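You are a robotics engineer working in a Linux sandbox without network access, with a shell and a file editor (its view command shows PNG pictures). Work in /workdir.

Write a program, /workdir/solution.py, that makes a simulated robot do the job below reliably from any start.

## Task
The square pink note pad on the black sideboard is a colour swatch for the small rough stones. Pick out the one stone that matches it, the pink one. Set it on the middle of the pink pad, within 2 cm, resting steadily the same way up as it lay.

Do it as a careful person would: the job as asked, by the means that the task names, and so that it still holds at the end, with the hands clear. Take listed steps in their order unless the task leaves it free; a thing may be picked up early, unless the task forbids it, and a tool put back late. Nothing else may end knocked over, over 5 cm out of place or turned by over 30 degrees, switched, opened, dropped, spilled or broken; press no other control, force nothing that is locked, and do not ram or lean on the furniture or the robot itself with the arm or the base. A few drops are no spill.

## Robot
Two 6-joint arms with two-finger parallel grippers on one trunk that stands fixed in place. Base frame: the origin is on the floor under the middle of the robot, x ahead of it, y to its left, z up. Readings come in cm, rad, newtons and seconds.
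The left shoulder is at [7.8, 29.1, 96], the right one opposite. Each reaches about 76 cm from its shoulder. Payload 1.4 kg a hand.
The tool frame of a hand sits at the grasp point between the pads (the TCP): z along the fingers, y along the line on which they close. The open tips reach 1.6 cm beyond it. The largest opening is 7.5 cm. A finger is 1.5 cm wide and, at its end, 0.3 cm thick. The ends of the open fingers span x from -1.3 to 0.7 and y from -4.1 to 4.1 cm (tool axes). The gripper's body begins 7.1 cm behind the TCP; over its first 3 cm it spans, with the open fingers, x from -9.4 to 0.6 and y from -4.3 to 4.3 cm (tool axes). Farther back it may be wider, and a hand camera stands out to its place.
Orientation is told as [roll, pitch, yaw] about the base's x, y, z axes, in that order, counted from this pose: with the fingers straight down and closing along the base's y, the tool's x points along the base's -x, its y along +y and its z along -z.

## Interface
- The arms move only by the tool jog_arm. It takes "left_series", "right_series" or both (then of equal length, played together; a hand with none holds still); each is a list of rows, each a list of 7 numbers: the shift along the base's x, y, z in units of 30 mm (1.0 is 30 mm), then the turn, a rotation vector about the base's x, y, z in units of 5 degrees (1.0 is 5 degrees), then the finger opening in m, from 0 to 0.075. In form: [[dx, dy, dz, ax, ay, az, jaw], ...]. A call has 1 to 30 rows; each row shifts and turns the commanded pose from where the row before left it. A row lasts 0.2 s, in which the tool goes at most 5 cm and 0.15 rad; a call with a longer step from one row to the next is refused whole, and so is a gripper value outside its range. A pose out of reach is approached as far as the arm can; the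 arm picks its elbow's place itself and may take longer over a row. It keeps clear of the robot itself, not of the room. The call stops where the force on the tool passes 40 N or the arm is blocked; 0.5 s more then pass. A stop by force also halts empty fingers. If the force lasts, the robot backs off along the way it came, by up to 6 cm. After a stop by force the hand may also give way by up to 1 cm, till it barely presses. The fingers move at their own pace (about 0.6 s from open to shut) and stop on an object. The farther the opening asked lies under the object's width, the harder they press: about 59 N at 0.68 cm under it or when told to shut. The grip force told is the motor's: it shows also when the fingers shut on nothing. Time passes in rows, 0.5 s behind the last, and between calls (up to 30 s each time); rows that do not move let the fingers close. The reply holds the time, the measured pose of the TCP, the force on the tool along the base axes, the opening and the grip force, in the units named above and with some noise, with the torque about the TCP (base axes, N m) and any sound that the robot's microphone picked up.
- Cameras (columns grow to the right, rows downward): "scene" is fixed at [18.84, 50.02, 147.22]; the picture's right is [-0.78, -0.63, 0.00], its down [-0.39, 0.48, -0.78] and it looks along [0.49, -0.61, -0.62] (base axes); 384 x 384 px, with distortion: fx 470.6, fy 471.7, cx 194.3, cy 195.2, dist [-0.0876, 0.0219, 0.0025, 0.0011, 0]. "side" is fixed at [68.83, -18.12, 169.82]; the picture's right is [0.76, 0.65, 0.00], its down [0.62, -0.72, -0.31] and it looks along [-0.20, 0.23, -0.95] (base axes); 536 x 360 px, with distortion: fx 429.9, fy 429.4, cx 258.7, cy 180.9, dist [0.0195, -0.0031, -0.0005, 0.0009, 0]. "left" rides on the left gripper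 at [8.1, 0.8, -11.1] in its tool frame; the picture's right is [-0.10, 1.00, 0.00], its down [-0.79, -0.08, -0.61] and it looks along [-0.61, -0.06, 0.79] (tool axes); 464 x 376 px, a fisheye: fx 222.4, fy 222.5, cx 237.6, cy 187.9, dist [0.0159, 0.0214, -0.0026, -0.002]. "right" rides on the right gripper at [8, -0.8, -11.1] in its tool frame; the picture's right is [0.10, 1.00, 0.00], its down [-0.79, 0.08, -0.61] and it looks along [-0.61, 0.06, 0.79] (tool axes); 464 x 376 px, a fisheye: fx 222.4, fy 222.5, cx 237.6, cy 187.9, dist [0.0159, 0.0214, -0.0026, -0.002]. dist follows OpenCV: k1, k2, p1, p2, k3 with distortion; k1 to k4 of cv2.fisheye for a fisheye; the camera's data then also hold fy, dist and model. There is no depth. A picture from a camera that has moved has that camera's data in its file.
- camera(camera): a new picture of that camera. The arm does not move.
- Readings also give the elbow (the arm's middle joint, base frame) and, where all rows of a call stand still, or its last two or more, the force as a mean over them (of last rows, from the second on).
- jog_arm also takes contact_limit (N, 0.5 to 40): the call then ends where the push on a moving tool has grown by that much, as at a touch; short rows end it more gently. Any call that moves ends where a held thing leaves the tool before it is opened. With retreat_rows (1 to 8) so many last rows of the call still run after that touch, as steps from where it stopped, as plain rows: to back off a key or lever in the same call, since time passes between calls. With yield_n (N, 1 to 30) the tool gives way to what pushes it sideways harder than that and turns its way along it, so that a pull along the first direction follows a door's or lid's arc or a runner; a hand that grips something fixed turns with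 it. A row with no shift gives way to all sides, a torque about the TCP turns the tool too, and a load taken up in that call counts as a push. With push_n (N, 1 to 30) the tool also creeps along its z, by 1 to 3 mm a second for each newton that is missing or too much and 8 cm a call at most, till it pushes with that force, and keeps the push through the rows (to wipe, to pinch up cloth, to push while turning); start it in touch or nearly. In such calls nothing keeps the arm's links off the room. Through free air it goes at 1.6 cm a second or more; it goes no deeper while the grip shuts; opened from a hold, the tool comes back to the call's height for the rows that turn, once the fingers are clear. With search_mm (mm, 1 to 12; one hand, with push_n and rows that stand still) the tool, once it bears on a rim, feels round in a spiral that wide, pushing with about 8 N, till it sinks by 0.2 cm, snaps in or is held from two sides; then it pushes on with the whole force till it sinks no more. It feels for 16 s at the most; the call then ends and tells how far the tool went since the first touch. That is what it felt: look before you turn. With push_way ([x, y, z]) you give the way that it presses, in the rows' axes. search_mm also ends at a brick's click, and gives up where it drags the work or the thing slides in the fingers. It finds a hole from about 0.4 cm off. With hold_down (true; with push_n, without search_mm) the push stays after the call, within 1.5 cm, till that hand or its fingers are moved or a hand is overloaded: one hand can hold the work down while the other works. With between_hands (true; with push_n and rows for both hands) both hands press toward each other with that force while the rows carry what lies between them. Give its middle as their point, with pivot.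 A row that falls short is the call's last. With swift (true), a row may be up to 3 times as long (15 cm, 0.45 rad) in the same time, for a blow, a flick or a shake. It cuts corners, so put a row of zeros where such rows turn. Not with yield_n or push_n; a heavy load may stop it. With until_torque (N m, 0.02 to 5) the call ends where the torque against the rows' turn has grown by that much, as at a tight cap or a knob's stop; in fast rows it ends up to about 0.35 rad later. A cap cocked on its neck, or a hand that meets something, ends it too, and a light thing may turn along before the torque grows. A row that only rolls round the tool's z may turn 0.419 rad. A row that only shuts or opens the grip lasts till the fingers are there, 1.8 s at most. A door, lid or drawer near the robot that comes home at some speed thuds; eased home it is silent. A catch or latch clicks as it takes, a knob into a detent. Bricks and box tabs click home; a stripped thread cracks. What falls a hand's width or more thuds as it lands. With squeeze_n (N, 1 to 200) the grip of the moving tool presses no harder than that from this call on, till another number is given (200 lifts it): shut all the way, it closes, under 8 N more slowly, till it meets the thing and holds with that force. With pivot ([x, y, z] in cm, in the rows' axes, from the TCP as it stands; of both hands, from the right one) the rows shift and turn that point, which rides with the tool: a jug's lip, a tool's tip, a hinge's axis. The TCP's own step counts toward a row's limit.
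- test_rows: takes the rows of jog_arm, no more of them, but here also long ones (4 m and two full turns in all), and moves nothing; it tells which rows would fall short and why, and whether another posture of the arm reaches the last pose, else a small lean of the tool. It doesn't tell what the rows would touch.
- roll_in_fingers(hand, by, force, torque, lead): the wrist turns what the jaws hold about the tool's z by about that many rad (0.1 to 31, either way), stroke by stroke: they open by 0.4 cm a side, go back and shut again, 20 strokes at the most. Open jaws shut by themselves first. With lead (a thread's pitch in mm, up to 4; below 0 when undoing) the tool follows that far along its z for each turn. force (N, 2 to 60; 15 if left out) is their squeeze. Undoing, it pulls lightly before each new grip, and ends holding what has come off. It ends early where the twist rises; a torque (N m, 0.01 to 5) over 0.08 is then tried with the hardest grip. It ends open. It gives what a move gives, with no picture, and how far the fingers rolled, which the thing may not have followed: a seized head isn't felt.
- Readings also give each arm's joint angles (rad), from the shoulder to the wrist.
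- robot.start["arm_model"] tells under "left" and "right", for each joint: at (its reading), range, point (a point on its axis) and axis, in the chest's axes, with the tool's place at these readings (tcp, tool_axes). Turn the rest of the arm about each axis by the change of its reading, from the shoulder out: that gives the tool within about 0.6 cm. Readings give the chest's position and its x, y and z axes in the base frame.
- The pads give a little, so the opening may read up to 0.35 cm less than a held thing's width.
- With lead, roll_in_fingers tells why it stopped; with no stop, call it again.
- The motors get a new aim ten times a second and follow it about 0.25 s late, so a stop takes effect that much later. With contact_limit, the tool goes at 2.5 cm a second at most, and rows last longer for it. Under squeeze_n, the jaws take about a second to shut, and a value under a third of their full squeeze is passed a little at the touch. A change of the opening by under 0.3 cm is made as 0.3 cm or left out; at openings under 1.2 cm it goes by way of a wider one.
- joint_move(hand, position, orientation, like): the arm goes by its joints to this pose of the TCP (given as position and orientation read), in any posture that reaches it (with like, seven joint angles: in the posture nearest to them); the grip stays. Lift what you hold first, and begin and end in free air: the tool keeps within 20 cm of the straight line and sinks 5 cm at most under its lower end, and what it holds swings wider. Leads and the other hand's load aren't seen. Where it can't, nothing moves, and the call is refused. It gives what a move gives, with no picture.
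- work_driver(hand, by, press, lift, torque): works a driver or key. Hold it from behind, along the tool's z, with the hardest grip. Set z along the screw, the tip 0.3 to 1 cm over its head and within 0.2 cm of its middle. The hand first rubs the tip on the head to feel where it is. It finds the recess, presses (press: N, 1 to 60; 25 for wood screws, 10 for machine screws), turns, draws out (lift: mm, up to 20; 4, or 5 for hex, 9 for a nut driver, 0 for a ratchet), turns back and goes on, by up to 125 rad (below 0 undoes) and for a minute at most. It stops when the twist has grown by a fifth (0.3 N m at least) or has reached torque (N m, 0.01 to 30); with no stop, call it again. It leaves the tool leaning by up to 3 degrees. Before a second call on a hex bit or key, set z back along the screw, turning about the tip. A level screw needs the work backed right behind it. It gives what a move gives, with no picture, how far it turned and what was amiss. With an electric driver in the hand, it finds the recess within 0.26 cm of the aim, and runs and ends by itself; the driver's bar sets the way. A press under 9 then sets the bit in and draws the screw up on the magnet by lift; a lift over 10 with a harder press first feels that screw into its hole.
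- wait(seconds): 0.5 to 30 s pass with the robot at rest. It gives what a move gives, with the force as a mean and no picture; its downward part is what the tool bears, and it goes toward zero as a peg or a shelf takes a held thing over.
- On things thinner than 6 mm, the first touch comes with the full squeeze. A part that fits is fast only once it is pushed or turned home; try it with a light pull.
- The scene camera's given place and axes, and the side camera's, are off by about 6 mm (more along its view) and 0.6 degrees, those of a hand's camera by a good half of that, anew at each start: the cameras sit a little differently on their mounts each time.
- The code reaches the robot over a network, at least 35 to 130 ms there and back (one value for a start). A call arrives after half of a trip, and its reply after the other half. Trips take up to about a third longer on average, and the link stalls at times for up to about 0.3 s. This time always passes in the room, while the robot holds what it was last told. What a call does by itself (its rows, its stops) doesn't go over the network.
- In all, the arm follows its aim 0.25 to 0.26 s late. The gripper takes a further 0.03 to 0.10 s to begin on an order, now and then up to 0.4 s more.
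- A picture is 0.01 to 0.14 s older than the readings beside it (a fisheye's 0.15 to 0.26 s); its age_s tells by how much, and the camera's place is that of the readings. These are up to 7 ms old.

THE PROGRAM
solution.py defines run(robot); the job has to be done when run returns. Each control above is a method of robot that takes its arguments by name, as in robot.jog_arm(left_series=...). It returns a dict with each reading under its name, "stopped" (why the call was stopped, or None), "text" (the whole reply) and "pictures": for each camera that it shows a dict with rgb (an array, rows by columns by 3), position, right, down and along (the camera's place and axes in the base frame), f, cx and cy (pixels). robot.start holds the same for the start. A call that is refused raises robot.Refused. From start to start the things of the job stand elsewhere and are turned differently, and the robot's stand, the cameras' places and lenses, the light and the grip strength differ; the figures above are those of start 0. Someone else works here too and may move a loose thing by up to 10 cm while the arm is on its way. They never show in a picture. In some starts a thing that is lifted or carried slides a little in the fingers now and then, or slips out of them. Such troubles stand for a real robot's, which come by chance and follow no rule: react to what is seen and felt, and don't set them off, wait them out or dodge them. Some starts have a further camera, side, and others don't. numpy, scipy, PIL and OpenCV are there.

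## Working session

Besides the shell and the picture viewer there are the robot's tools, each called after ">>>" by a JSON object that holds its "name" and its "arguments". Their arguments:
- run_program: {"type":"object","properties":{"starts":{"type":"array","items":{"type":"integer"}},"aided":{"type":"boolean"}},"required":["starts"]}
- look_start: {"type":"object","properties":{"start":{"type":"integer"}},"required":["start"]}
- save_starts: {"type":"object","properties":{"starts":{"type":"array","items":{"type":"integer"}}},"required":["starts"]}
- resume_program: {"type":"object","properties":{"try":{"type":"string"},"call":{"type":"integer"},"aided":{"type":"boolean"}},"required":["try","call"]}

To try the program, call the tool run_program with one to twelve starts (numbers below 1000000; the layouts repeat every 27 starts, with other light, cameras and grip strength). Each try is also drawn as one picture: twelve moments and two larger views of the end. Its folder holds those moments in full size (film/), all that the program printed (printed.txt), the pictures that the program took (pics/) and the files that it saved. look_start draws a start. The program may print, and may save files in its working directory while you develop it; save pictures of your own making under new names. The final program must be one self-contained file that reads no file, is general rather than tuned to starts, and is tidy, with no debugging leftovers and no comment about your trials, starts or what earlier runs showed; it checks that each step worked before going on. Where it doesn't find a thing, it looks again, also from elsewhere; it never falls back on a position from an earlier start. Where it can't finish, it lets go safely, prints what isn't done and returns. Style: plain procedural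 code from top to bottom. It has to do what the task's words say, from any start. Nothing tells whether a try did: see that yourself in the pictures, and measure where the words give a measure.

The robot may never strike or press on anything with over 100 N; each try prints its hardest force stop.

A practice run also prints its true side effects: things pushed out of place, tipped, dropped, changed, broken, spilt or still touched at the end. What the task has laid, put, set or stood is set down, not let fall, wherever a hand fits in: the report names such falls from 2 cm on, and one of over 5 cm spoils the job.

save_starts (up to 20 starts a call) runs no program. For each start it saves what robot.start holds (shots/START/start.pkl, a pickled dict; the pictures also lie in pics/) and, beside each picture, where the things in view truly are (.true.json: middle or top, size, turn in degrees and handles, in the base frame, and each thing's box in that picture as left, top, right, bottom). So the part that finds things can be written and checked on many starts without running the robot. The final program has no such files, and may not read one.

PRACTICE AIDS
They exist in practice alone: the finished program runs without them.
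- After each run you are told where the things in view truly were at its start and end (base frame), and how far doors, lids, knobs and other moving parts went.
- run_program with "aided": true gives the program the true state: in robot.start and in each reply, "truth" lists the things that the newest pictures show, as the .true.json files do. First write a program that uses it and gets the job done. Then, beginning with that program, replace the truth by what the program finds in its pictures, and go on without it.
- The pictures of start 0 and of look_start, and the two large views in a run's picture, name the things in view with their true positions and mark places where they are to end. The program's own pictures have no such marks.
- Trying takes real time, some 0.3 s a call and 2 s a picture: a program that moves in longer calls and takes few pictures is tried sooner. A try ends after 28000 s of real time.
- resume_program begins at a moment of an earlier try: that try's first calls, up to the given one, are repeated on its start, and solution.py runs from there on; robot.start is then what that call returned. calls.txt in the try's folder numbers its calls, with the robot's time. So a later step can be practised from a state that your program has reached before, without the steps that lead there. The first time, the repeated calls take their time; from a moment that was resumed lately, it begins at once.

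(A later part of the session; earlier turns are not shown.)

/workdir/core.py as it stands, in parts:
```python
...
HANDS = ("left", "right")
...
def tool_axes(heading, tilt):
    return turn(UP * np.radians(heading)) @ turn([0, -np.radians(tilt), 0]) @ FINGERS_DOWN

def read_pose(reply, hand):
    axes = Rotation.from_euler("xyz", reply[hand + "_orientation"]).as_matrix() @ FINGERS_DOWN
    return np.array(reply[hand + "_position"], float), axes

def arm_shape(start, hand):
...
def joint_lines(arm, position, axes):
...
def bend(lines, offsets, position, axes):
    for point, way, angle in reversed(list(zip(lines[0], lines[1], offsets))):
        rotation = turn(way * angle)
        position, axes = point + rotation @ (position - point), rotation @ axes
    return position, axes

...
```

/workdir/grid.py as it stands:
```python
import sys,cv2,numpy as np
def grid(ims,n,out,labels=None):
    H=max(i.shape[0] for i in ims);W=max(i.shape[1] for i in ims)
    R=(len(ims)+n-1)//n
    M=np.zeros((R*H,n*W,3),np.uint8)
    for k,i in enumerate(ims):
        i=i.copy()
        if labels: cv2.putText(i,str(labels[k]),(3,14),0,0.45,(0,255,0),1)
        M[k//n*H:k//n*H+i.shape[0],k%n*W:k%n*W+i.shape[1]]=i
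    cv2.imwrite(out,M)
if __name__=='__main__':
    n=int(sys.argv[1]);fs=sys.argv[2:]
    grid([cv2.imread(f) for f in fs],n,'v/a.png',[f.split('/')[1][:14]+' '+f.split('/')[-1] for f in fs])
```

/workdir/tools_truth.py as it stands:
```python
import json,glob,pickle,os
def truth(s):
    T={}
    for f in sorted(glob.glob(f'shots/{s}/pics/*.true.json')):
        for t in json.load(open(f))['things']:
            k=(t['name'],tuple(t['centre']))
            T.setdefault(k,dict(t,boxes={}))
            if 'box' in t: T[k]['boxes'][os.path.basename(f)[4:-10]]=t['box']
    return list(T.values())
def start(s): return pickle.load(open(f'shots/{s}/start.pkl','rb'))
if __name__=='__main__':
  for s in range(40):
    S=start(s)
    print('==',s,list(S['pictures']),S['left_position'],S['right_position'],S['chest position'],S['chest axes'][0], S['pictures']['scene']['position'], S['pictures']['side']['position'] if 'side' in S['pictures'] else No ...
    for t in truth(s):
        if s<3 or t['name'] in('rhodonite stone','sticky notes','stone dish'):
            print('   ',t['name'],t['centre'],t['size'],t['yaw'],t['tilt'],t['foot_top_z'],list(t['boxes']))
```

View /workdir/v/a.png

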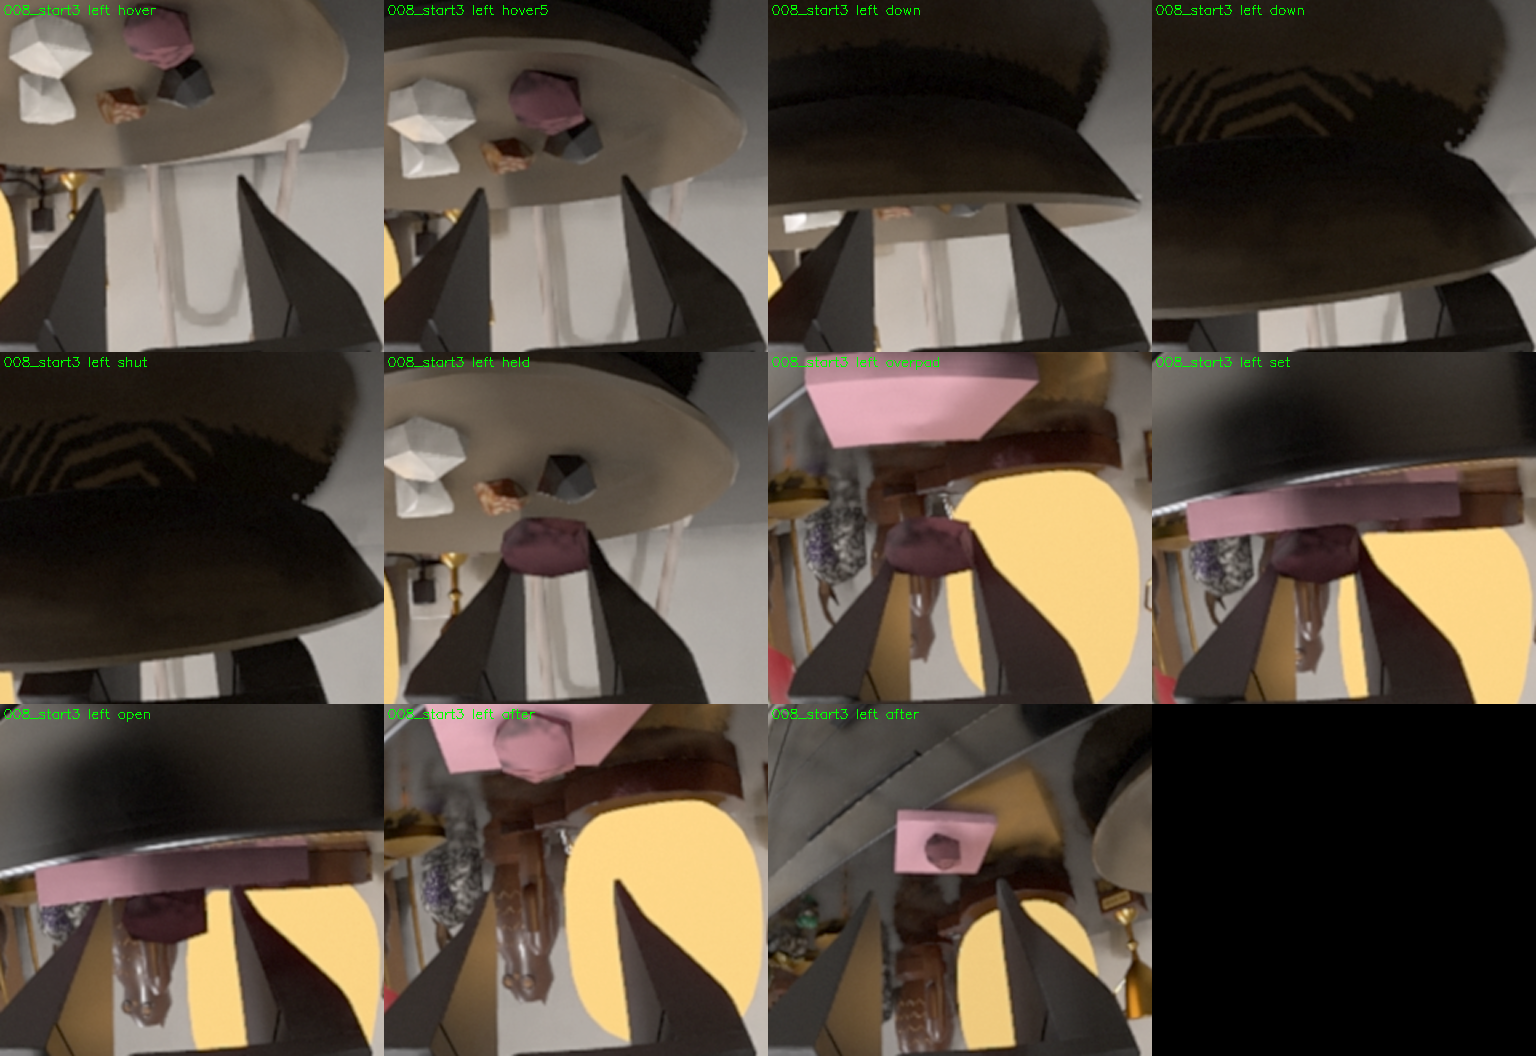

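```bash
cd /workdir && cat > lagfit.py <<'E'
import pickle,sys
from core import *
from tools_truth import start
np.set_printoptions(precision=2,suppress=True,linewidth=200)
def jac(arm,p,R):
    P,W,_=joint_lines(arm,p,R);return np.c_[np.cross(W,p-P),W].T
def dq(arm,a,b):
    p,R=a;q=np.zeros(6);ln=joint_lines(arm,*a)
    f=lambda x:(lambda t:np.r_[t[0]-b[0],30*Rotation.from_matrix(t[1]@b[1].T).as_rotvec()])(bend(ln,x,*a))
    return np.degrees(least_squares(f,q).x)
for d in sys.argv[1:]:
    L=pickle.load(open(f'runs/{d}/log.pkl','rb'));S=start(int(d.split('start')[1]));arm=arm_shape(S,'left')
    prev=read_pose(S,'left');print(d)
    for e in L:
        if e[0]!='go' or e[1]!='left': continue
        m=read_pose(e[4],'left');c=(e[2],e[3])
        print(m[0],'moved',dq(arm,prev,m),'cmd-meas',dq(arm,m,c),'xyz',c[0]-m[0]);prev=m
E
python lagfit.py 008_start3 007_start5 | cut -c1-170
```

```text
008_start3
[ 44.69  21.05 101.15] moved [ 14.19  21.66 -30.15  -1.55  -0.58  27.09] cmd-meas [ 0.15  0.82 -0.93  0.14  0.25  0.1 ] xyz [ 0.3  -0.03 -0.15]
[57.48 18.02 95.78] moved [  0.06   9.8    0.07 -30.6    0.4    0.07] cmd-meas [ 0.09  1.15 -0.43  0.05 -0.16  0.03] xyz [ 0.15  0.1  -0.78]
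[60.93  7.05 93.09] moved [ -9.7   -2.88  22.75 -42.9   -0.45  -0.1 ] cmd-meas [-0.19  0.5   0.36 -0.38 -0.15  0.17] xyz [-0.11 -0.1  -0.65]
[65.86 16.17 91.31] moved [  9.66   8.82 -14.14  10.13  -0.28  -0.97] cmd-meas [-0.02  0.88 -0.8   0.37 -0.22 -0.29] xyz [ 0.12 -0.01 -0.44]
[66.27 16.09 88.77] moved [-0.02  2.38  1.6  -3.98 -0.13 -0.01] cmd-meas [ 0.03  0.81  0.17 -0.16 -0.15 -0.27] xyz [-0.11  0.09 -0.92]
[65.91 16.15 88.  ] moved [ 0.01 -0.08  1.58 -0.94  0.08 -0.16] cmd-meas [ 0.08  0.76 -0.29  0.16 -0.16 -0.08] xyz [-0.01  0.13 -0.63]
[65.89 16.18 87.97] moved [ 0.04  0.03 -0.06  0.14  0.07  0.06] cmd-meas [ 0.08  0.62 -0.61  0.32 -0.25  0.05] xyz [ 0.11  0.14 -0.31]
[66.26 16.12 87.08] moved [-0.04  1.17  0.31 -2.05 -0.2   0.1 ] cmd-meas [ 0.14  0.65  0.89 -0.91 -0.11 -0.03] xyz [-0.16  0.22 -1.05]
[66.01 16.23 84.82] moved [ 0.04  1.04  3.53 -4.68 -0.03  0.03] cmd-meas [ 0.16  0.97  0.03  0.05  0.06 -0.13] xyz [-0.19  0.19 -1.04]
[66.25 16.3  84.44] moved [ 0.2   0.53  0.29 -1.41  0.31 -0.01] cmd-meas [-0.01  1.51 -0.15  0.69 -0.08 -0.21] xyz [-0.47  0.1  -1.65]
[66.34 16.21 83.69] moved [-0.09  0.91  0.14 -1.11 -0.1   0.02] cmd-meas [-0.1   1.64 -0.18  1.65 -0.12 -0.34] xyz [-0.84  0.09 -2.01]
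[66.51 16.14 83.66] moved [-0.04  0.25 -0.13 -0.52 -0.08 -0.2 ] cmd-meas [-0.15  2.01  0.25  2.3  -0.07 -0.26] xyz [-1.39  0.16 -2.84]
[66.89 16.04 83.6 ] moved [-0.03  0.43  0.05 -1.58 -0.06  0.05] cmd-meas [-0.18  2.55  0.76  3.79  0.01 -0.22] xyz [-2.31  0.32 -4.12]
[67.17 16.04 83.51] moved [ 0.02  0.29  0.29 -1.5  -0.04  0.32] cmd-meas [-0.23  3.57  0.93  6.06  0.15 -0.5 ] xyz [-3.51  0.48 -5.81]
[67.3  16.04 83.5 ] moved [ 0.06  0.28 -0.47  0.13  0.13 -0.03] cmd-meas [-0.29  3.3   1.39  5.93  0.02 -0.47] xyz [-3.64  0.48 -5.8 ]
[63.76 16.59 83.91] moved [-0.16 -2.7  -2.33 15.51  0.2  -0.45] cmd-meas [-0.24 -0.02  0.38  3.29 -0.1  -0.28] xyz [-1.43  0.09 -0.91]
[64.01 16.6  86.37] moved [ 0.01 -2.08 -1.36  2.24 -0.22 -0.05] cmd-meas [-0.19 -1.22 -0.41 -0.49 -0.13 -0.02] xyz [ 0.5  -0.29  1.62]
[66.03 16.21 88.79] moved [ 0.09 -0.46 -1.52 -3.75  0.13  0.27] cmd-meas [-0.23 -1.25 -0.39 -0.52 -0.25 -0.02] xyz [ 0.42 -0.29  1.71]
[59.81 -8.87 89.25] moved [-22.88   5.36  -3.16 -13.5    0.02  -0.22] cmd-meas [-0.29  0.55 -0.45 -0.84 -0.13  0.2 ] xyz [ 0.11 -0.43 -0.01]
[60.17 -9.36 87.25] moved [-0.16  2.47  1.11 -4.96 -0.01  0.01] cmd-meas [-0.41  0.67  0.03 -0.79 -0.26  0.39] xyz [-0.15 -0.36 -0.52]
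[59.95 -9.4  85.49] moved [-0.18  1.34  1.42 -2.45 -0.02  0.51] cmd-meas [-0.36  0.87  0.01 -0.62 -0.36  0.06] xyz [-0.19 -0.25 -0.78]
[60.   -9.49 84.78] moved [-0.09  0.8   0.49 -1.69 -0.23 -0.11] cmd-meas [-0.22  1.22  0.06 -0.28 -0.21 -0.15] xyz [-0.29 -0.05 -1.33]
[60.2  -9.55 84.7 ] moved [ 0.07  0.32  0.23 -1.35  0.06  0.03] cmd-meas [-0.15  1.78  0.07  0.69 -0.12 -0.39] xyz [-0.59  0.22 -2.29]
[60.44 -9.71 84.57] moved [ 0.04  0.68 -0.53 -0.73  0.01 -0.38] cmd-meas [-0.12  2.33  0.6   1.75 -0.04 -0.24] xyz [-1.13  0.65 -3.64]
[60.53 -9.69 84.49] moved [ 0.03  0.09  0.45 -1.05 -0.14 -0.04] cmd-meas [-0.12  3.52  0.54  3.25  0.15 -0.06] xyz [-1.75  1.05 -5.4 ]
[60.58 -9.75 84.15] moved [ 0.    0.52 -0.1  -0.54  0.06 -0.02] cmd-meas [-0.12  3.    0.64  3.79  0.09 -0.04] xyz [-1.8   1.11 -5.06]
[58.27 -8.13 84.6 ] moved [-0.03 -3.81 -0.94 14.15  0.11  0.12] cmd-meas [-0.1  -0.32 -1.27  2.37  0.09  0.05] xyz [-0.17 -0.05  0.56]
[59.51 -8.97 89.12] moved [ 0.07 -1.75 -4.47  2.21  0.1   0.1 ] cmd-meas [-0.14 -1.19 -0.4  -0.25  0.    0.05] xyz [ 0.19 -0.33  1.72]
[60.03 -9.3  90.56] moved [-0.01 -0.76  0.08 -2.01 -0.16  0.03] cmd-meas [-0.17 -1.17  0.27 -0.89  0.08  0.01] xyz [ 0.06 -0.32  1.41]
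[50.1  -1.97 94.57] moved [  0.16 -10.69  -6.05  44.88   0.36   0.23] cmd-meas [-0.19 -0.64 -0.57  0.12 -0.27 -0.28] xyz [ 0.06 -0.2   0.91]
007_start5
[ 43.16  15.17 101.25] moved [-51.43  26.26 -36.49   0.1    0.81 -29.71] cmd-meas [ 0.09  0.23  0.23 -0.09 -0.16  0.08] xyz [ 0.03  0.11 -0.25]
[57.83  9.34 95.64] moved [  0.01  21.78 -20.98 -20.74  -0.02  -0.18] cmd-meas [ 0.08  0.71  0.06 -0.47 -0.13  0.26] xyz [ 0.2   0.07 -0.64]
[53.97  0.85 95.67] moved [-9.59  1.36 -2.53  0.89 -0.01  0.47] cmd-meas [-0.32 -0.64  2.59 -1.35 -0.13 -0.21] xyz [-0.3  -0.16 -0.67]
[48.57 -6.19 95.18] moved [-9.04 -0.9   2.66 -1.18  0.15 -0.03] cmd-meas [-1.29  0.26 -0.07 -0.17 -0.28 -0.18] xyz [-0.72 -0.95 -0.18]
[55.74 -8.66 92.52] moved [  2.35  -7.54  32.35 -49.39  -0.68  -0.26] cmd-meas [ 0.37 -0.59  0.21 -0.02  0.4   0.08] xyz [0.15 0.26 0.48]
[59.46 -3.13 92.12] moved [ 6.08  0.14  0.44 -0.24  0.05  0.04] cmd-meas [ 0.29 -0.73 -0.23  0.22  0.35  0.05] xyz [0.17 0.15 0.88]
[64.41  6.69 92.09] moved [10.05 -0.07  0.28 -0.32  0.09  0.14] cmd-meas [ 0.24 -0.66 -0.5   0.54  0.26 -0.1 ] xyz [0.13 0.15 0.91]
[66.3   5.92 91.61] moved [-0.01  4.74 -6.3  -0.04 -0.01 -0.01] cmd-meas [ 0.26  1.08 -1.26  1.15  0.27 -0.09] xyz [ 0.1   0.18 -0.61]
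[66.44  5.87 89.9 ] moved [ 0.01  1.42  1.22 -2.47  0.    0.  ] cmd-meas [ 0.25  0.73  0.17 -0.1   0.27 -0.09] xyz [-0.04  0.23 -0.9 ]
[66.19  5.99 90.82] moved [ 0.02 -0.01 -3.29  5.02  0.01  0.01] cmd-meas [ 0.23 -0.74 -0.73  0.56  0.25 -0.11] xyz [0.21 0.11 1.18]
[64.96  3.07 90.89] moved [-2.82 -0.07  0.05 -0.09 -0.11 -0.08] cmd-meas [ 0.05 -0.67 -0.78  0.65  0.36 -0.03] xyz [ 0.11 -0.1   1.11]
[60.31 -1.43 90.88] moved [-5.52 -6.61 13.09 -8.08 -0.04 -0.11] cmd-meas [ 0.07 -0.83 -0.31 -0.06  0.4   0.08] xyz [ 0.16 -0.13  1.12]
[ 60.35 -13.3   91.47] moved [ -8.52  13.59 -19.9   -2.39  -0.24  -0.17] cmd-meas [ 0.1   0.67 -0.6   0.45  0.64  0.25] xyz [-0.01 -0.05 -0.47]
[ 62.01 -14.65  88.52] moved [  0.02   9.73 -11.99   1.97   0.13   0.01] cmd-meas [ 0.08  0.52 -0.48  0.76  0.51  0.24] xyz [-0.11  0.05 -0.52]
```

```bash
cd /workdir && cat > reach27.py <<'E'
from core import *
from tools_truth import *
for s in range(27):
    S=start(s);T={t['name']:t for t in truth(s)};o=[]
    for h in HANDS:
        arm=arm_shape(S,h)
        for n,dz in(('rhodonite stone',.8),('sticky notes',2)):
            p=np.array(T[n]['centre'])+[0,0,dz];d=p-arm['base'];a=np.degrees(np.arctan2(d[1],d[0]))
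            t=next((t for t in range(0,90) if joint_lines(arm,p,tool_axes(a,t))[2]>.5),99)
            o.append('r%.0f a%+.0f t%d'%(np.hypot(*d[:2]),a,t))
    print(s,T['rhodonite stone']['centre'][:2],T['sticky notes']['centre'][:2],round(T['sticky notes']['yaw']),o)
E
python reach27.py; cat shots/0/pics/000_scene.true.json | head -c 600
```

```text
0 [66.4, 16.1] [62.3, -16.8] -86 ['r62 a-13 t35', 'r73 a-40 t66', 'r76 a+37 t81', 'r58 a+13 t25']
1 [66.4, 11.1] [60.0, -12.9] 85 ['r63 a-17 t38', 'r69 a-38 t53', 'r73 a+34 t66', 'r57 a+18 t23']
2 [66.4, 11.1] [61.9, -13.7] -160 ['r63 a-17 t38', 'r71 a-38 t59', 'r73 a+34 t66', 'r58 a+16 t26']
3 [66.4, 16.1] [60.2, -9.5] 42 ['r62 a-13 t35', 'r67 a-36 t47', 'r76 a+37 t81', 'r58 a+21 t26']
4 [66.4, 16.1] [60.9, -6.7] 158 ['r62 a-13 t35', 'r66 a-34 t45', 'r76 a+37 t81', 'r60 a+23 t30']
5 [66.4, 6.1] [61.9, -14.6] 2 ['r65 a-22 t42', 'r72 a-39 t60', 'r70 a+31 t57', 'r58 a+15 t26']
6 [66.4, 6.1] [59.9, -17.1] -36 ['r65 a-22 t42', 'r72 a-41 t61', 'r70 a+31 t57', 'r55 a+13 t20']
7 [66.4, 16.1] [61.3, -17.1] -83 ['r62 a-13 t35', 'r73 a-40 t64', 'r76 a+37 t81', 'r57 a+13 t23']
8 [51.4, 16.1] [48.0, -11.8] 16 ['r47 a-17 t1', 'r59 a-45 t29', 'r65 a+45 t42', 'r46 a+23 t0']
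9 [66.4, 11.1] [59.8, -17.3] -148 ['r63 a-17 t38', 'r72 a-41 t61', 'r73 a+34 t66', 'r55 a+13 t20']
10 [66.4, 16.1] [59.3, -15.8] -18 ['r62 a-13 t35', 'r70 a-41 t56', 'r76 a+37 t81', 'r55 a+15 t19']
11 [66.4, 6.1] [62.3, -17.0] -145 ['r65 a-22 t42', 'r73 a-40 t67', 'r70 a+31 t57', 'r58 a+13 t25']
12 [66.4, 16.1] [62.6, -12.0] 59 ['r62 a-13 t35', 'r70 a-37 t57', 'r76 a+37 t81', 'r59 a+18 t29']
13 [66.4, 11.1] [59.4, -13.8] 173 ['r63 a-17 t38', 'r69 a-39 t53', 'r73 a+34 t66', 'r56 a+17 t21']
14 [61.4, 11.1] [57.5, -11.1] 61 ['r59 a-19 t27', 'r66 a-39 t44', 'r69 a+37 t53', 'r55 a+20 t19']
15 [66.4, 16.1] [60.9, -6.0] 88 ['r62 a-13 t35', 'r66 a-33 t44', 'r76 a+37 t81', 'r60 a+24 t30']
16 [61.4, 16.1] [55.6, -6.3] 87 ['r57 a-14 t24', 'r61 a-36 t34', 'r72 a+40 t62', 'r55 a+26 t19']
17 [66.4, 11.1] [60.3, -16.5] 77 ['r63 a-17 t38', 'r71 a-41 t60', 'r73 a+34 t66', 'r56 a+14 t21']
18 [66.4, 16.1] [62.7, -6.3] -87 ['r62 a-13 t35', 'r67 a-33 t48', 'r76 a+37 t81', 'r61 a+23 t34']
19 [66.4, 16.1] [61.8, -12.0] -168 ['r62 a-13 t35', 'r70 a-37 t55', 'r76 a+37 t81', 'r59 a+18 t27']
20 [66.4, 16.1] [62.6, -6.6] 98 ['r62 a-13 t35', 'r67 a-33 t48', 'r76 a+37 t81', 'r61 a+22 t33']
21 [61.4, 11.1] [55.3, -22.2] 35 ['r59 a-19 t27', 'r72 a-47 t61', 'r69 a+37 t53', 'r50 a+9 t7']
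22 [61.4, 16.1] [55.3, -14.3] -125 ['r57 a-14 t24', 'r66 a-42 t46', 'r72 a+40 t62', 'r52 a+18 t12']
23 [66.4, 6.1] [59.1, -18.1] 179 ['r65 a-22 t42', 'r72 a-42 t61', 'r70 a+31 t57', 'r54 a+13 t18']
24 [66.4, 6.1] [61.2, -18.2] -85 ['r65 a-22 t42', 'r73 a-41 t67', 'r70 a+31 t57', 'r56 a+12 t22']
25 [61.4, 16.1] [56.9, -13.1] 142 ['r57 a-14 t24', 'r67 a-40 t47', 'r72 a+40 t62', 'r54 a+18 t16']
26 [66.4, 11.1] [60.8, -17.0] -52 ['r63 a-17 t38', 'r72 a-41 t63', 'r73 a+34 t66', 'r56 a+13 t22']
{"time_s": 0.0, "things": [{"name": "rhodonite stone", "centre": [66.4, 16.1, 83.5], "size": [3.6, 3.1, 2.0], "yaw": -144.0, "tilt": 0, "foot_top_z": [82.5, 84.5], "box": [98, 270, 119, 287]}, {"name": "sticky notes", "centre": [62.3, -16.8, 82.5], "size": [7.6, 7.6, 1.0], "yaw": -86.0, "tilt": 0, "foot_top_z": [82.0, 83.0], "box": [210, 183, 259, 217]}, {"name": "quartz stone", "centre": [64.7, 11.1, 83.5], "size": [3.6, 3.3, 2.1], "yaw": -72.0, "tilt": 0, "foot_top_z": [82.5, 84.6], "box": [124, 258, 145, 276]}, {"name": "coral piece", "centre": [63.4, 31.3, 86.8], "size": [13.8, 10.3, 9.7],
```

```bash
cd /workdir && python - <<'E'
import pickle,glob,re,collections
c=collections.Counter()
for f in glob.glob('runs/*/log.pkl'):
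    for e in pickle.load(open(f,'rb')):
        if e[0]=='go':
            t=e[4]['text'].split('\n')
            for l in t:
                if not re.match(r'(left|right|clock|chest)',l): c[(str(e[4]['stopped'])[:60],re.sub(r'[-\d.]+','#',l)[:330])]+=1
for k,v in c.most_common(14): print(v,k)
print(e[4].keys() if e[0]=='go' else '')
L=pickle.load(open('runs/008_start3/log.pkl','rb'));print(L[0][4]['text']);print(list(L[0][4]))
print({k:(v if k!='rgb' else v.shape) for k,v in L[2][2]['pictures']['left'].items()})
E
```

```text
2 ('stopped in row 1 (left hand): the held thing left the tool; ', 'stopped in row # (left hand): the held thing left the tool; the commanded pose is now the measured one')
1 ('stopped in row 6 (left hand): the held thing left the tool; ', 'stopped in row # (left hand): the held thing left the tool; the commanded pose is now the measured one')
1 ('stopped in row 5 (left hand): the held thing left the tool; ', 'stopped in row # (left hand): the held thing left the tool; the commanded pose is now the measured one')

clock: 2.8
left_position: [44.69, 21.05, 101.15]
left_orientation: [0.004, -0.175, -0.227]
left_force: [-6.2, 1.0, -2.3]
left_mean force: [-7.62, 1.72, -3.67]
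left_ft_torque: [0.0, 0.01, 0.02]
left_gripper_width: 5.61
left_gripper_force: 0.0
left_joint angles: [0.229, 0.541, 0.0, 0.99, 1.435, 1.576, 0.002]
left_elbow: [21.2, 26.39, 118.61]
right_position: [29.99, -14.02, 101.26]
right_orientation: [0.0, 0.016, 0.009]
right_force: [0.1, 0.1, 0.4]
right_mean force: [0.11, 0.04, -0.2]
right_ft_torque: [-0.03, 0.02, -0.03]
right_gripper_width: 7.5
right_gripper_force: 0.2
right_joint angles: [0.51, 0.227, 0.0, 1.445, 1.484, 1.562, 0.499]
right_elbow: [12.91, -26.07, 121.71]
left joints allow a turn about the tool's z of: [2.094, -2.094]
chest position: [-0.0, -0.01, 96.0]
chest axes: [[1.0, 0.0, 0.0], [0.0, 1.0, 0.0], [0.0, 0.0, 1.0]]
['stopped', 'text', 'clock', 'left_position', 'left_orientation', 'left_force', 'left_mean force', 'left_ft_torque', 'left_gripper_width', 'left_gripper_force', 'left_joint angles', 'left_elbow', 'right_position', 'right_orientation', 'right_force', 'right_mean force', 'right_ft_torque', 'right_gripper_width', 'right_gripper_force', 'right_joint angles', 'right_elbow', "left joints allow a turn about the tool's z of", 'chest position', 'chest axes', 'truth', 'pictures']
{'position': array([ 45.41,  21.73, 101.12]), 'right': array([0.3074, 0.9504, 0.0475]), 'down': array([ 0.3352, -0.1548,  0.9293]), 'along': array([ 0.8906, -0.2697, -0.3662]), 'f': 222.4, 'cx': 237.6, 'cy': 187.9, 'fy': 222.5, 'dist': array([ 0.0159,  0.0214, -0.0026, -0.002 ]), 'model': 'fisheye', 'age_s': 0.166, 'rgb': (376, 464, 3)}
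```

```bash
cd /workdir && python - <<'E'
import pickle,glob,re,collections
c=collections.Counter()
for f in glob.glob('runs/*/log.pkl'):
    for e in pickle.load(open(f,'rb')):
        r=e[4] if e[0]=='go' else None
        if r:
            for l in r['text'].split('\n'):
                if 'reach' in l or 'short' in l or 'sound' in l or 'thud' in l or 'meet' in l: c[(str(r['stopped'])[:40],re.sub(r'[-\d.]+','#',l)[:400])]+=1
for k,v in c.most_common(8): print(v,k)
E
grep -h -i "reach\|meet" runs/*/printed.txt | cut -c1-400 | sort | uniq -c | sort -rn | head -8; cat kin.py | head -30; python - <<'E'
import sys;sys.path.insert(0,'/workdir')
import pickle
S=pickle.load(open('/workdir/shots/0/start.pkl','rb'));print(S['arm_model']['left']['range'],S['arm_model']['left']['at'])
E
```

```text
179 ('None', 'left hand out of reach, approached as far as the arm can: row # (row #: the arm would meet the other arm; short by # cm and # rad)')
1 ('None', 'left hand out of reach, approached as far as the arm can: row # (row #: joint # at its end (# is at the shoulder); short by # cm and # rad)')
     22 STOP None ['left hand out of reach, approached as far as the arm can: row 1 (row 1: the arm would meet the other arm; short by 0.4 cm and 0.07 rad)']
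     18 STOP None ['left hand out of reach, approached as far as the arm can: row 1 (row 1: the arm would meet the other arm; short by 0.3 cm and 0.07 rad)']
     15 STOP None ['left hand out of reach, approached as far as the arm can: row 1 (row 1: the arm would meet the other arm; short by 0.5 cm and 0.07 rad)']
     12 STOP None ['left hand out of reach, approached as far as the arm can: row 1 (row 1: the arm would meet the other arm; short by 0.6 cm and 0.07 rad)']
     12 STOP None ['left hand out of reach, approached as far as the arm can: row 1 (row 1: the arm would meet the other arm; short by 0.6 cm and 0.035 rad)']
     11 STOP None ['left hand out of reach, approached as far as the arm can: row 1 (row 1: the arm would meet the other arm; short by 0.7 cm and 0.07 rad)']
      7 STOP None ['left hand out of reach, approached as far as the arm can: row 1 (row 1: the arm would meet the other arm; short by 1.0 cm and 0.0 rad)']
      7 STOP None ['left hand out of reach, approached as far as the arm can: row 1 (row 1: the arm would meet the other arm; short by 0.2 cm and 0.07 rad)']
import numpy as np
from scipy.spatial.transform import Rotation as Rot
from scipy.optimize import least_squares
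from tools_truth import *
def fk(m,q,chest=np.array([0,0,96.])):
    R=np.eye(3);t=np.zeros(3);pts=[]
    for i in range(7):
        a=np.array(m['axis'][i],float);p=np.array(m['point'][i],float)
        pts.append(R@p+t+chest)
        if np.linalg.norm(a)<.5: continue
        Ri=Rot.from_rotvec(a/np.linalg.norm(a)*(q[i]-m['at'][i])).as_matrix()
        t=t+R@(p-Ri@p);R=R@Ri
    return R@np.array(m['tcp'])+t+chest,R@np.array(m['tool_axes']).T,pts
R0=np.diag([-1.,1,-1])
def ori(yaw,tilt):
    return Rot.from_euler('z',yaw).as_matrix()@Rot.from_euler('y',-tilt).as_matrix()@R0
def ik(m,p,R,q0=None):
    idx=[0,1,3,4,5,6];rg=np.array(m['range'])[idx]
    q=np.array(m['at'] if q0 is None else q0,float)
    def f(x):
        q[idx]=x;pp,RR,_=fk(m,q)
        return np.r_[pp-p,20*Rot.from_matrix(RR@R.T).as_rotvec()]
    r=least_squares(f,np.clip(q[idx],rg[:,0]+1e-3,rg[:,1]-1e-3),bounds=(rg[:,0],rg[:,1]))
    q[idx]=r.x
    return q,np.linalg.norm(r.fun)
if __name__=='__main__':
    S=start(0);m=S['arm_model']['left']
    print(np.array(m['tool_axes']))
    for d in [55,58,61,64,67,70,72,74,76]:
        out=[]
[[-2.58309, 3.01942], [-1.53589, 2.05949], [0.0, 0.0], [0.03491, 3.05433], [-1.53589, 1.53589], [0.03491, 3.10669], [-2.05949, 2.05949]] [0.48747, 0.17907, 0.0, 1.49575, 1.46154, 1.56224, 0.48328]
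```

```bash
cd /workdir && mkdir -p src && cat > src/a_head.py <<'E'
"""Takes the pink stone out of its dish and sets it on the middle of the pink note pad.

Lengths are in cm, headings and tilts in degrees. A pose is a pair (position, axes) with the
tool's axes as columns. A tilt counts from the fingers pointing straight down.
"""
from types import SimpleNamespace

import cv2
import numpy as np
from scipy import ndimage
from scipy.optimize import least_squares
from scipy.spatial.transform import Rotation

HANDS = ("left", "right")
UP = np.array([0.0, 0.0, 1.0])
FINGERS_DOWN = np.diag([-1.0, 1.0, -1.0])

# How far the readings may be from the truth (one standard deviation).
JOINT_DOUBT = np.radians([0.4, 0.4, 0.4, 2.5, 2.5, 2.5])
MOUNT_DOUBT = np.r_[np.radians([0.35] * 3), 0.35, 0.35, 0.6]
TOP_HEIGHT, TOP_DOUBT = 84.0, 8.0  # of a sideboard, before it has been measured

SHOULDER_LEAD = np.radians(0.85)  # how far friction makes the shoulder trail its command
ELBOW_SLACK = 0.5  # how much of the arm's full stretch is left unused
OPENING = 5.6
SQUEEZE = 15  # N
RIM_LIFT = 4.6  # takes the stone and the fingertips over the rim of a shallow dish

E
cat > src/b_geom.py <<'E'

# ---------------------------------------------------------------- geometry

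def unit(vectors):
    return vectors / np.linalg.norm(vectors, axis=-1, keepdims=True)


def turn(vector):
    return cv2.Rodrigues(np.asarray(vector, float))[0]


def level(heading):
    return turn(UP * np.radians(heading))[:, 0]


def tool_axes(heading, tilt):
    return turn(UP * np.radians(heading)) @ turn([0, -np.radians(tilt), 0]) @ FINGERS_DOWN


def arm_shape(start, hand):
    model = start["arm_model"][hand]
    chest, chest_axes = np.array(start["chest position"]), np.array(start["chest axes"])
    points = chest + np.array(model["point"]) @ chest_axes
    roll_way = np.array(model["axis"][6]) @ chest_axes
    base, shoulder, _, elbow, wrist, bow, roll = points
    cross = roll + roll_way * (roll_way @ (bow - roll))
    tcp = chest + np.array(model["tcp"]) @ chest_axes
    return SimpleNamespace(
        base=np.r_[base[:2], shoulder[2]], shoulder=np.linalg.norm((shoulder - base)[:2]),
        upper=np.linalg.norm(elbow - shoulder), fore=np.linalg.norm(wrist - elbow),
        wrist=np.linalg.norm(cross - wrist), cross=np.array(model["tool_axes"]) @ chest_axes @ (cross - tcp))


def posture(arm, pose):
    """The six joint axes at this pose of the tool, and how much farther the arm could stretch."""
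    position, axes = pose
    cross = position + axes @ arm.cross
    out = unit((cross - arm.base) * [1, 1, 0])
    side = np.cross(UP, out)
    link = unit(axes[:, 2] - side * (side @ axes[:, 2]))
    wrist = cross - arm.wrist * link
    shoulder = arm.base + arm.shoulder * out
    span = np.linalg.norm(wrist - shoulder)
    line = (wrist - shoulder) / span
    along = min((span ** 2 + arm.upper ** 2 - arm.fore ** 2) / (2 * span), arm.upper)
    elbow = shoulder + along * line + np.sqrt(arm.upper ** 2 - along ** 2) * np.cross(line, side)
    return SimpleNamespace(points=[arm.base, shoulder, elbow, wrist, cross, cross],
                           ways=[UP, side, side, side, np.cross(side, link), axes[:, 2]],
                           elbow=elbow, slack=arm.upper + arm.fore - span)


def bend(joints, angles, pose):
    """Where a frame that rides on the hand gets to when the joints turn by these angles."""
    position, axes = pose
    for point, way, angle in zip(joints.points[::-1], joints.ways[::-1], angles[::-1]):
        rotation = turn(way * angle)
        position, axes = point + rotation @ (position - point), rotation @ axes
    return position, axes


def pixel_rays(picture, pixels):
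    """Unit rays through these pixels, in the camera's axes."""
    focus = np.array([picture["f"], picture.get("fy", picture["f"])])
    flat = (np.asarray(pixels, float) - [picture["cx"], picture["cy"]]) / focus
    dist = np.array(picture.get("dist", np.zeros(5)), float)
    if picture.get("model") != "fisheye":
        flat = cv2.undistortPoints(flat[:, None], np.eye(3), dist)[:, 0]
        return unit(np.c_[flat, np.ones(len(flat))])
    angle = radius = np.linalg.norm(flat, axis=1) + 1e-9
    for _ in range(8):
        angle = radius / np.polyval(np.r_[dist[3::-1], 1], angle ** 2)
    return np.c_[flat * (np.sin(angle) / radius)[:, None], np.cos(angle)]


def meet_level(camera, rays, height):
    """Where a camera's rays meet the level plane at this height."""
    position, axes = camera
    rays = rays @ axes.T
    return position + rays * (position[2] - height) / np.maximum(-rays[..., 2:], 1e-3)

E
cat > src/c_see.py <<'E'

# ---------------------------------------------------------------- pictures

def colours(picture):
    """How pink, how warm and how bright each pixel is, the first two against the picture's cast."""
    rgb = cv2.GaussianBlur(picture["rgb"].astype(np.float32), (0, 0), 0.8)
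    red, green, blue = np.moveaxis(np.log(rgb + 8), 2, 0)
    plain = (rgb.max(axis=2) < 245) & (rgb.min(axis=2) >= min(25, np.median(rgb.min(axis=2))))
    pink, warm = red + blue - 2 * green, red - blue
    return pink - np.median(pink[plain]), warm - np.median(warm[plain]), rgb[..., 0]


def outline(mask):
    """The pixels round the largest piece of a mask."""
    pieces = cv2.findContours(mask.astype(np.uint8), cv2.RETR_EXTERNAL, cv2.CHAIN_APPROX_NONE)[0]
    return max(pieces, key=cv2.contourArea)[:, 0]


def pink_patches(picture, least_pink, least_bright):
    """Outline and tint of each pink patch, less its dim fringe and its mirror image in the gloss."""
    pink, warm, bright = colours(picture)
    mask = (pink > least_pink) & (warm < 0.8 * pink + 0.2) & (bright > 30)
    labels, _ = ndimage.label(ndimage.binary_opening(mask, np.ones((3, 3))))
    patches = []
    for label in np.flatnonzero(np.bincount(labels.ravel()) >= 50)[1:]:
        mask = labels == label
        mask &= bright > least_bright * np.percentile(bright[mask], 80)
        pixels = outline(mask)
        if pixels.min() > 0 and (pixels < np.array(mask.shape[::-1]) - 1).all():
            patches.append((pixels, np.array([np.median(pink[mask]), np.median(warm[mask])])))
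    return patches


def face_on(rays, camera):
    """An outline as seen along its middle: that view's axes (sideways, up, ahead) and its points."""
    ahead = unit(rays.mean(axis=0))
    sideways = unit(np.cross(ahead, UP @ camera[1]))
    frame = np.array([sideways, np.cross(sideways, ahead), ahead])
    points = rays @ frame.T
    return frame, (points[:, :2] / points[:, 2:]).astype(np.float32)


def stone_shape(rays, camera, height):
    """Takes an outline for that of a stone whose middle is at this height, if its size allows."""
    frame, points = face_on(rays, camera)
    hull = cv2.moments(cv2.convexHull(points))
    if cv2.contourArea(points) <= 0.7 * hull["m00"]:
        return None
    ray = unit(np.array([hull["m10"], hull["m01"], hull["m00"]]) @ frame)
    place = meet_level(camera, ray, height)
    distance = np.linalg.norm(place - camera[0])
    short, long = sorted(distance * np.array(cv2.minAreaRect(points)[1]))
    return SimpleNamespace(guess=place, ray=ray) if short > 1.3 and 2.0 < long < 5.5 else None


def pad_shape(rays, camera, height):
    """Takes an outline for that of a square pad whose top is at this height, if its size allows.

    The pad is told by planes through the camera that graze its far and side edges, since
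    its flanks and their mirror image blur the near ones.
    """
    frame, points = face_on(rays, camera)
    top = meet_level(camera, rays, height)[:, :2].astype(np.float32)
    middle, sides, yaw = cv2.minAreaRect(top)
    width = np.ptp(points[:, 0]) * np.linalg.norm(np.r_[middle, height] - camera[0])
    if not (5.5 < width < 14 and min(sides) > 5 and cv2.contourArea(top) > 0.6 * np.prod(sides)):
        return None
    angles = np.linspace(0, np.pi, 9)
    ways = np.c_[np.cos(angles), np.sin(angles)]
    planes = unit(np.c_[ways, -(points @ ways.T).max(axis=0)] @ frame)
    return SimpleNamespace(guess=np.r_[middle, height, np.radians(yaw), min(sides)], planes=planes)


def pad_corners(pad):
    angles = pad[3] + np.pi / 4 + np.pi / 2 * np.arange(4)
    return pad[:3] + pad[4] / np.sqrt(2) * np.c_[np.cos(angles), np.sin(angles), np.zeros(4)]

E
cat > t_det.py <<'E'
import sys
exec(''.join(open(f'src/{f}.py').read() for f in('a_head','b_geom','c_see')))
from tools_truth import *
np.set_printoptions(precision=2,suppress=True,linewidth=200)
bad=0;st={'stone':[],'pad':[]}
for s in range(100):
    S=start(s);T={t['name']:t for t in truth(s)}
    for c in('scene','side'):
        p=S['pictures'][c];cam=(np.array(p['position']),np.array([p['right'],p['down'],p['along']]).T)
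        for nm,tn,f,a in(('stone','rhodonite stone',stone_shape,(.26,.3)),('pad','sticky notes',pad_shape,(.18,.5))):
            X=np.array(T[tn]['centre']);good=[];fals=[]
            for px,tint in pink_patches(p,*a):
                sh=f(pixel_rays(p,px),cam,84.)
                if sh is None or np.hypot(*sh.guess[:2])>100 or sh.guess[0]<25: continue
                (good if np.linalg.norm(sh.guess[:2]-X[:2])<5 else fals).append((sh.guess,tint))
            if good: st[nm].append(good[0][1])
            if len(good)!=1 or fals: print(s,c,nm,len(good),[g[1] for g in good],'FALSE',fals)
for k,v in st.items(): print(k,np.percentile(v,[0,5,50,95,100],axis=0).T)
E
python t_det.py | cut -c1-220 | tail -50
```

```text
14 side pad 0 [] FALSE []
15 scene stone 1 [array([0.45, 0.27], dtype=float32)] FALSE [(array([ 82.54, -54.28,  84.  ]), array([ 0.34, -0.15], dtype=float32))]
16 side stone 1 [array([0.5 , 0.28], dtype=float32)] FALSE [(array([ 56.82, -21.83,  84.  ]), array([0.49, 0.52], dtype=float32))]
20 side stone 1 [array([0.47, 0.16], dtype=float32)] FALSE [(array([ 56.75, -32.75,  84.  ]), array([0.49, 0.44], dtype=float32))]
22 side stone 1 [array([0.5 , 0.26], dtype=float32)] FALSE [(array([ 54.77, -25.75,  84.  ]), array([0.44, 0.37], dtype=float32))]
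23 side stone 1 [array([0.52, 0.24], dtype=float32)] FALSE [(array([ 57.54, -32.19,  84.  ]), array([0.45, 0.47], dtype=float32))]
25 side stone 1 [array([0.48, 0.27], dtype=float32)] FALSE [(array([ 87.85, -27.08,  84.  ]), array([0.51, 0.48], dtype=float32)), (array([ 91.08, -20.89,  84.  ]), array([0.45, 0.48], dtype=float32))]
28 scene stone 1 [array([0.51, 0.19], dtype=float32)] FALSE [(array([67.31, -8.06, 84.  ]), array([0.48, 0.54], dtype=float32))]
34 side stone 1 [array([0.52, 0.29], dtype=float32)] FALSE [(array([ 81.67, -54.11,  84.  ]), array([ 0.35, -0.21], dtype=float32)), (array([ 64.72, -25.71,  84.  ]), array([0.55, 0.52], dtype=float32))]
35 side stone 1 [array([0.52, 0.22], dtype=float32)] FALSE [(array([ 47.96, -30.42,  84.  ]), array([0.38, 0.35], dtype=float32))]
37 side stone 1 [array([0.52, 0.24], dtype=float32)] FALSE [(array([ 60.92, -26.11,  84.  ]), array([0.49, 0.52], dtype=float32))]
38 side stone 1 [array([0.49, 0.22], dtype=float32)] FALSE [(array([ 65.16, -34.71,  84.  ]), array([0.35, 0.32], dtype=float32))]
40 side stone 1 [array([0.5 , 0.21], dtype=float32)] FALSE [(array([ 80.6, -57.6,  84. ]), array([ 0.31, -0.17], dtype=float32)), (array([ 63.37, -29.43,  84.  ]), array([0.32, 0.36], dtype=float32))]
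41 side stone 1 [array([0.47, 0.29], dtype=float32)] FALSE [(array([ 51.44, -36.19,  84.  ]), array([0.43, 0.36], dtype=float32))]
44 side stone 1 [array([0.47, 0.23], dtype=float32)] FALSE [(array([ 92.26, -29.45,  84.  ]), array([0.77, 0.76], dtype=float32)), (array([ 58.34, -37.66,  84.  ]), array([0.39, 0.3 ], dtype=float32))]
48 scene stone 1 [array([0.47, 0.25], dtype=float32)] FALSE [(array([ 77.16, -58.97,  84.  ]), array([ 0.35, -0.12], dtype=float32))]
49 scene stone 1 [array([0.49, 0.32], dtype=float32)] FALSE [(array([ 79.78, -58.84,  84.  ]), array([ 0.34, -0.19], dtype=float32))]
51 side stone 1 [array([0.5 , 0.28], dtype=float32)] FALSE [(array([ 59.01, -33.98,  84.  ]), array([0.41, 0.47], dtype=float32))]
52 side stone 1 [array([0.51, 0.25], dtype=float32)] FALSE [(array([ 57.51, -48.6 ,  84.  ]), array([1.4 , 1.12], dtype=float32))]
53 side stone 1 [array([0.52, 0.16], dtype=float32)] FALSE [(array([ 56.25, -35.66,  84.  ]), array([0.36, 0.29], dtype=float32))]
54 scene stone 0 [] FALSE []
55 side stone 1 [array([0.5, 0.3], dtype=float32)] FALSE [(array([ 63.96, -31.75,  84.  ]), array([0.49, 0.49], dtype=float32))]
58 scene stone 1 [array([0.5 , 0.23], dtype=float32)] FALSE [(array([ 82.61, -54.76,  84.  ]), array([ 0.35, -0.16], dtype=float32)), (array([ 56.45, -17.07,  84.  ]), array([0.39, 0.4 ], dtype=float32))]
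58 side stone 1 [array([0.52, 0.2 ], dtype=float32)] FALSE [(array([ 81.47, -50.83,  84.  ]), array([ 0.35, -0.23], dtype=float32))]
59 side stone 1 [array([0.48, 0.2 ], dtype=float32)] FALSE [(array([ 92.18, -35.38,  84.  ]), array([0.86, 0.85], dtype=float32))]
60 side stone 1 [array([0.5 , 0.25], dtype=float32)] FALSE [(array([ 65.99, -32.87,  84.  ]), array([0.42, 0.44], dtype=float32))]
61 side stone 1 [array([0.52, 0.25], dtype=float32)] FALSE [(array([ 62.18, -27.81,  84.  ]), array([0.43, 0.42], dtype=float32))]
62 side stone 1 [array([0.46, 0.28], dtype=float32)] FALSE [(array([ 76.4 , -33.58,  84.  ]), array([0.46, 0.41], dtype=float32))]
63 side stone 1 [array([0.5 , 0.27], dtype=float32)] FALSE [(array([ 63.34, -31.81,  84.  ]), array([0.54, 0.52], dtype=float32))]
64 side stone 1 [array([0.5 , 0.25], dtype=float32)] FALSE [(array([ 62.66, -27.03,  84.  ]), array([0.45, 0.45], dtype=float32))]
65 side stone 1 [array([0.51, 0.23], dtype=float32)] FALSE [(array([ 61.25, -36.2 ,  84.  ]), array([0.51, 0.55], dtype=float32))]
66 side stone 1 [array([0.52, 0.24], dtype=float32)] FALSE [(array([ 61.13, -26.8 ,  84.  ]), array([0.43, 0.41], dtype=float32))]
75 scene pad 0 [] FALSE []
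76 side stone 1 [array([0.47, 0.27], dtype=float32)] FALSE [(array([ 75.67, -50.47,  84.  ]), array([ 0.33, -0.17], dtype=float32))]
83 side stone 1 [array([0.51, 0.28], dtype=float32)] FALSE [(array([ 58.71, -37.44,  84.  ]), array([0.43, 0.36], dtype=float32))]
84 side stone 1 [array([0.52, 0.24], dtype=float32)] FALSE [(array([ 65.65, -25.41,  84.  ]), array([0.37, 0.35], dtype=float32))]
85 side pad 1 [array([0.37, 0.07], dtype=float32)] FALSE [(array([ 93.33, -28.65,  84.  ,   0.58,  10.15]), array([0.52, 0.45], dtype=float32))]
86 side stone 1 [array([0.51, 0.22], dtype=float32)] FALSE [(array([ 61.35, -62.91,  84.  ]), array([1.26, 0.96], dtype=float32)), (array([ 67.98, -35.94,  84.  ]), array([0.41, 0.39], dtype=float32))]
87 side stone 1 [array([0.5, 0.2], dtype=float32)] FALSE [(array([ 63.12, -33.81,  84.  ]), array([0.45, 0.48], dtype=float32))]
91 side stone 1 [array([0.51, 0.24], dtype=float32)] FALSE [(array([ 81.53, -52.18,  84.  ]), array([ 0.35, -0.17], dtype=float32)), (array([ 63.99, -28.44,  84.  ]), array([0.44, 0.46], dtype=float32))]
93 side stone 1 [array([0.51, 0.33], dtype=float32)] FALSE [(array([ 59.91, -23.2 ,  84.  ]), array([0.45, 0.5 ], dtype=float32))]
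96 side stone 1 [array([0.47, 0.31], dtype=float32)] FALSE [(array([ 56.65, -33.17,  84.  ]), array([0.48, 0.44], dtype=float32))]
96 side pad 1 [array([0.41, 0.19], dtype=float32)] FALSE [(array([ 76.02, -48.83,  84.  ,   0.64,   5.14]), array([1.54, 1.13], dtype=float32))]
97 side stone 1 [array([0.5 , 0.26], dtype=float32)] FALSE [(array([ 54.51, -25.52,  84.  ]), array([0.39, 0.38], dtype=float32))]
98 side stone 1 [array([0.47, 0.27], dtype=float32)] FALSE [(array([ 92.23, -34.75,  84.  ]), array([0.66, 0.64], dtype=float32))]
99 side stone 1 [array([0.52, 0.24], dtype=float32)] FALSE [(array([ 65.05, -25.05,  84.  ]), array([0.42, 0.43], dtype=float32))]
stone [[0.43 0.45 0.5  0.52 0.54]
 [0.12 0.17 0.25 0.32 0.35]]
pad [[ 0.2   0.31  0.41  0.44  0.47]
 [-0.13  0.04  0.17  0.31  0.34]]
```

```bash
cd /workdir && cat > t_v.py <<'E'
import sys
exec(''.join(open(f'src/{f}.py').read() for f in('a_head','b_geom','c_see')))
from tools_truth import *
from grid import grid
ims=[];lab=[]
for s,c,n in((54,'scene','rhodonite stone'),(75,'scene','sticky notes'),(14,'side','sticky notes'),(28,'scene','sticky notes'),(58,'scene','sticky notes')):
    S=start(s);T={t['name']:t for t in truth(s)};p=S['pictures'][c];b=T[n]['boxes'][c];x,y=(b[0]+b[2])//2,(b[1]+b[3])//2
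    m,w,br=colours(p);sl=np.s_[max(0,y-40):y+40,max(0,x-40):x+40]
    im=p['rgb'].copy()
    for px,t in pink_patches(p,*((.26,.3) if 'stone' in n else(.18,.5))): im[px[:,1],px[:,0]]=(0,255,0)
    for a in(p['rgb'][sl][...,::-1],im[sl][...,::-1],np.dstack([np.clip(m[sl]*400,0,255)]*3).astype(np.uint8)):
        ims.append(cv2.resize(a,None,fx=2.5,fy=2.5,interpolation=cv2.INTER_NEAREST));lab.append(s)
grid(ims,6,'v/a.png',lab)
E
python t_v.py
```

```text
(no output)
```

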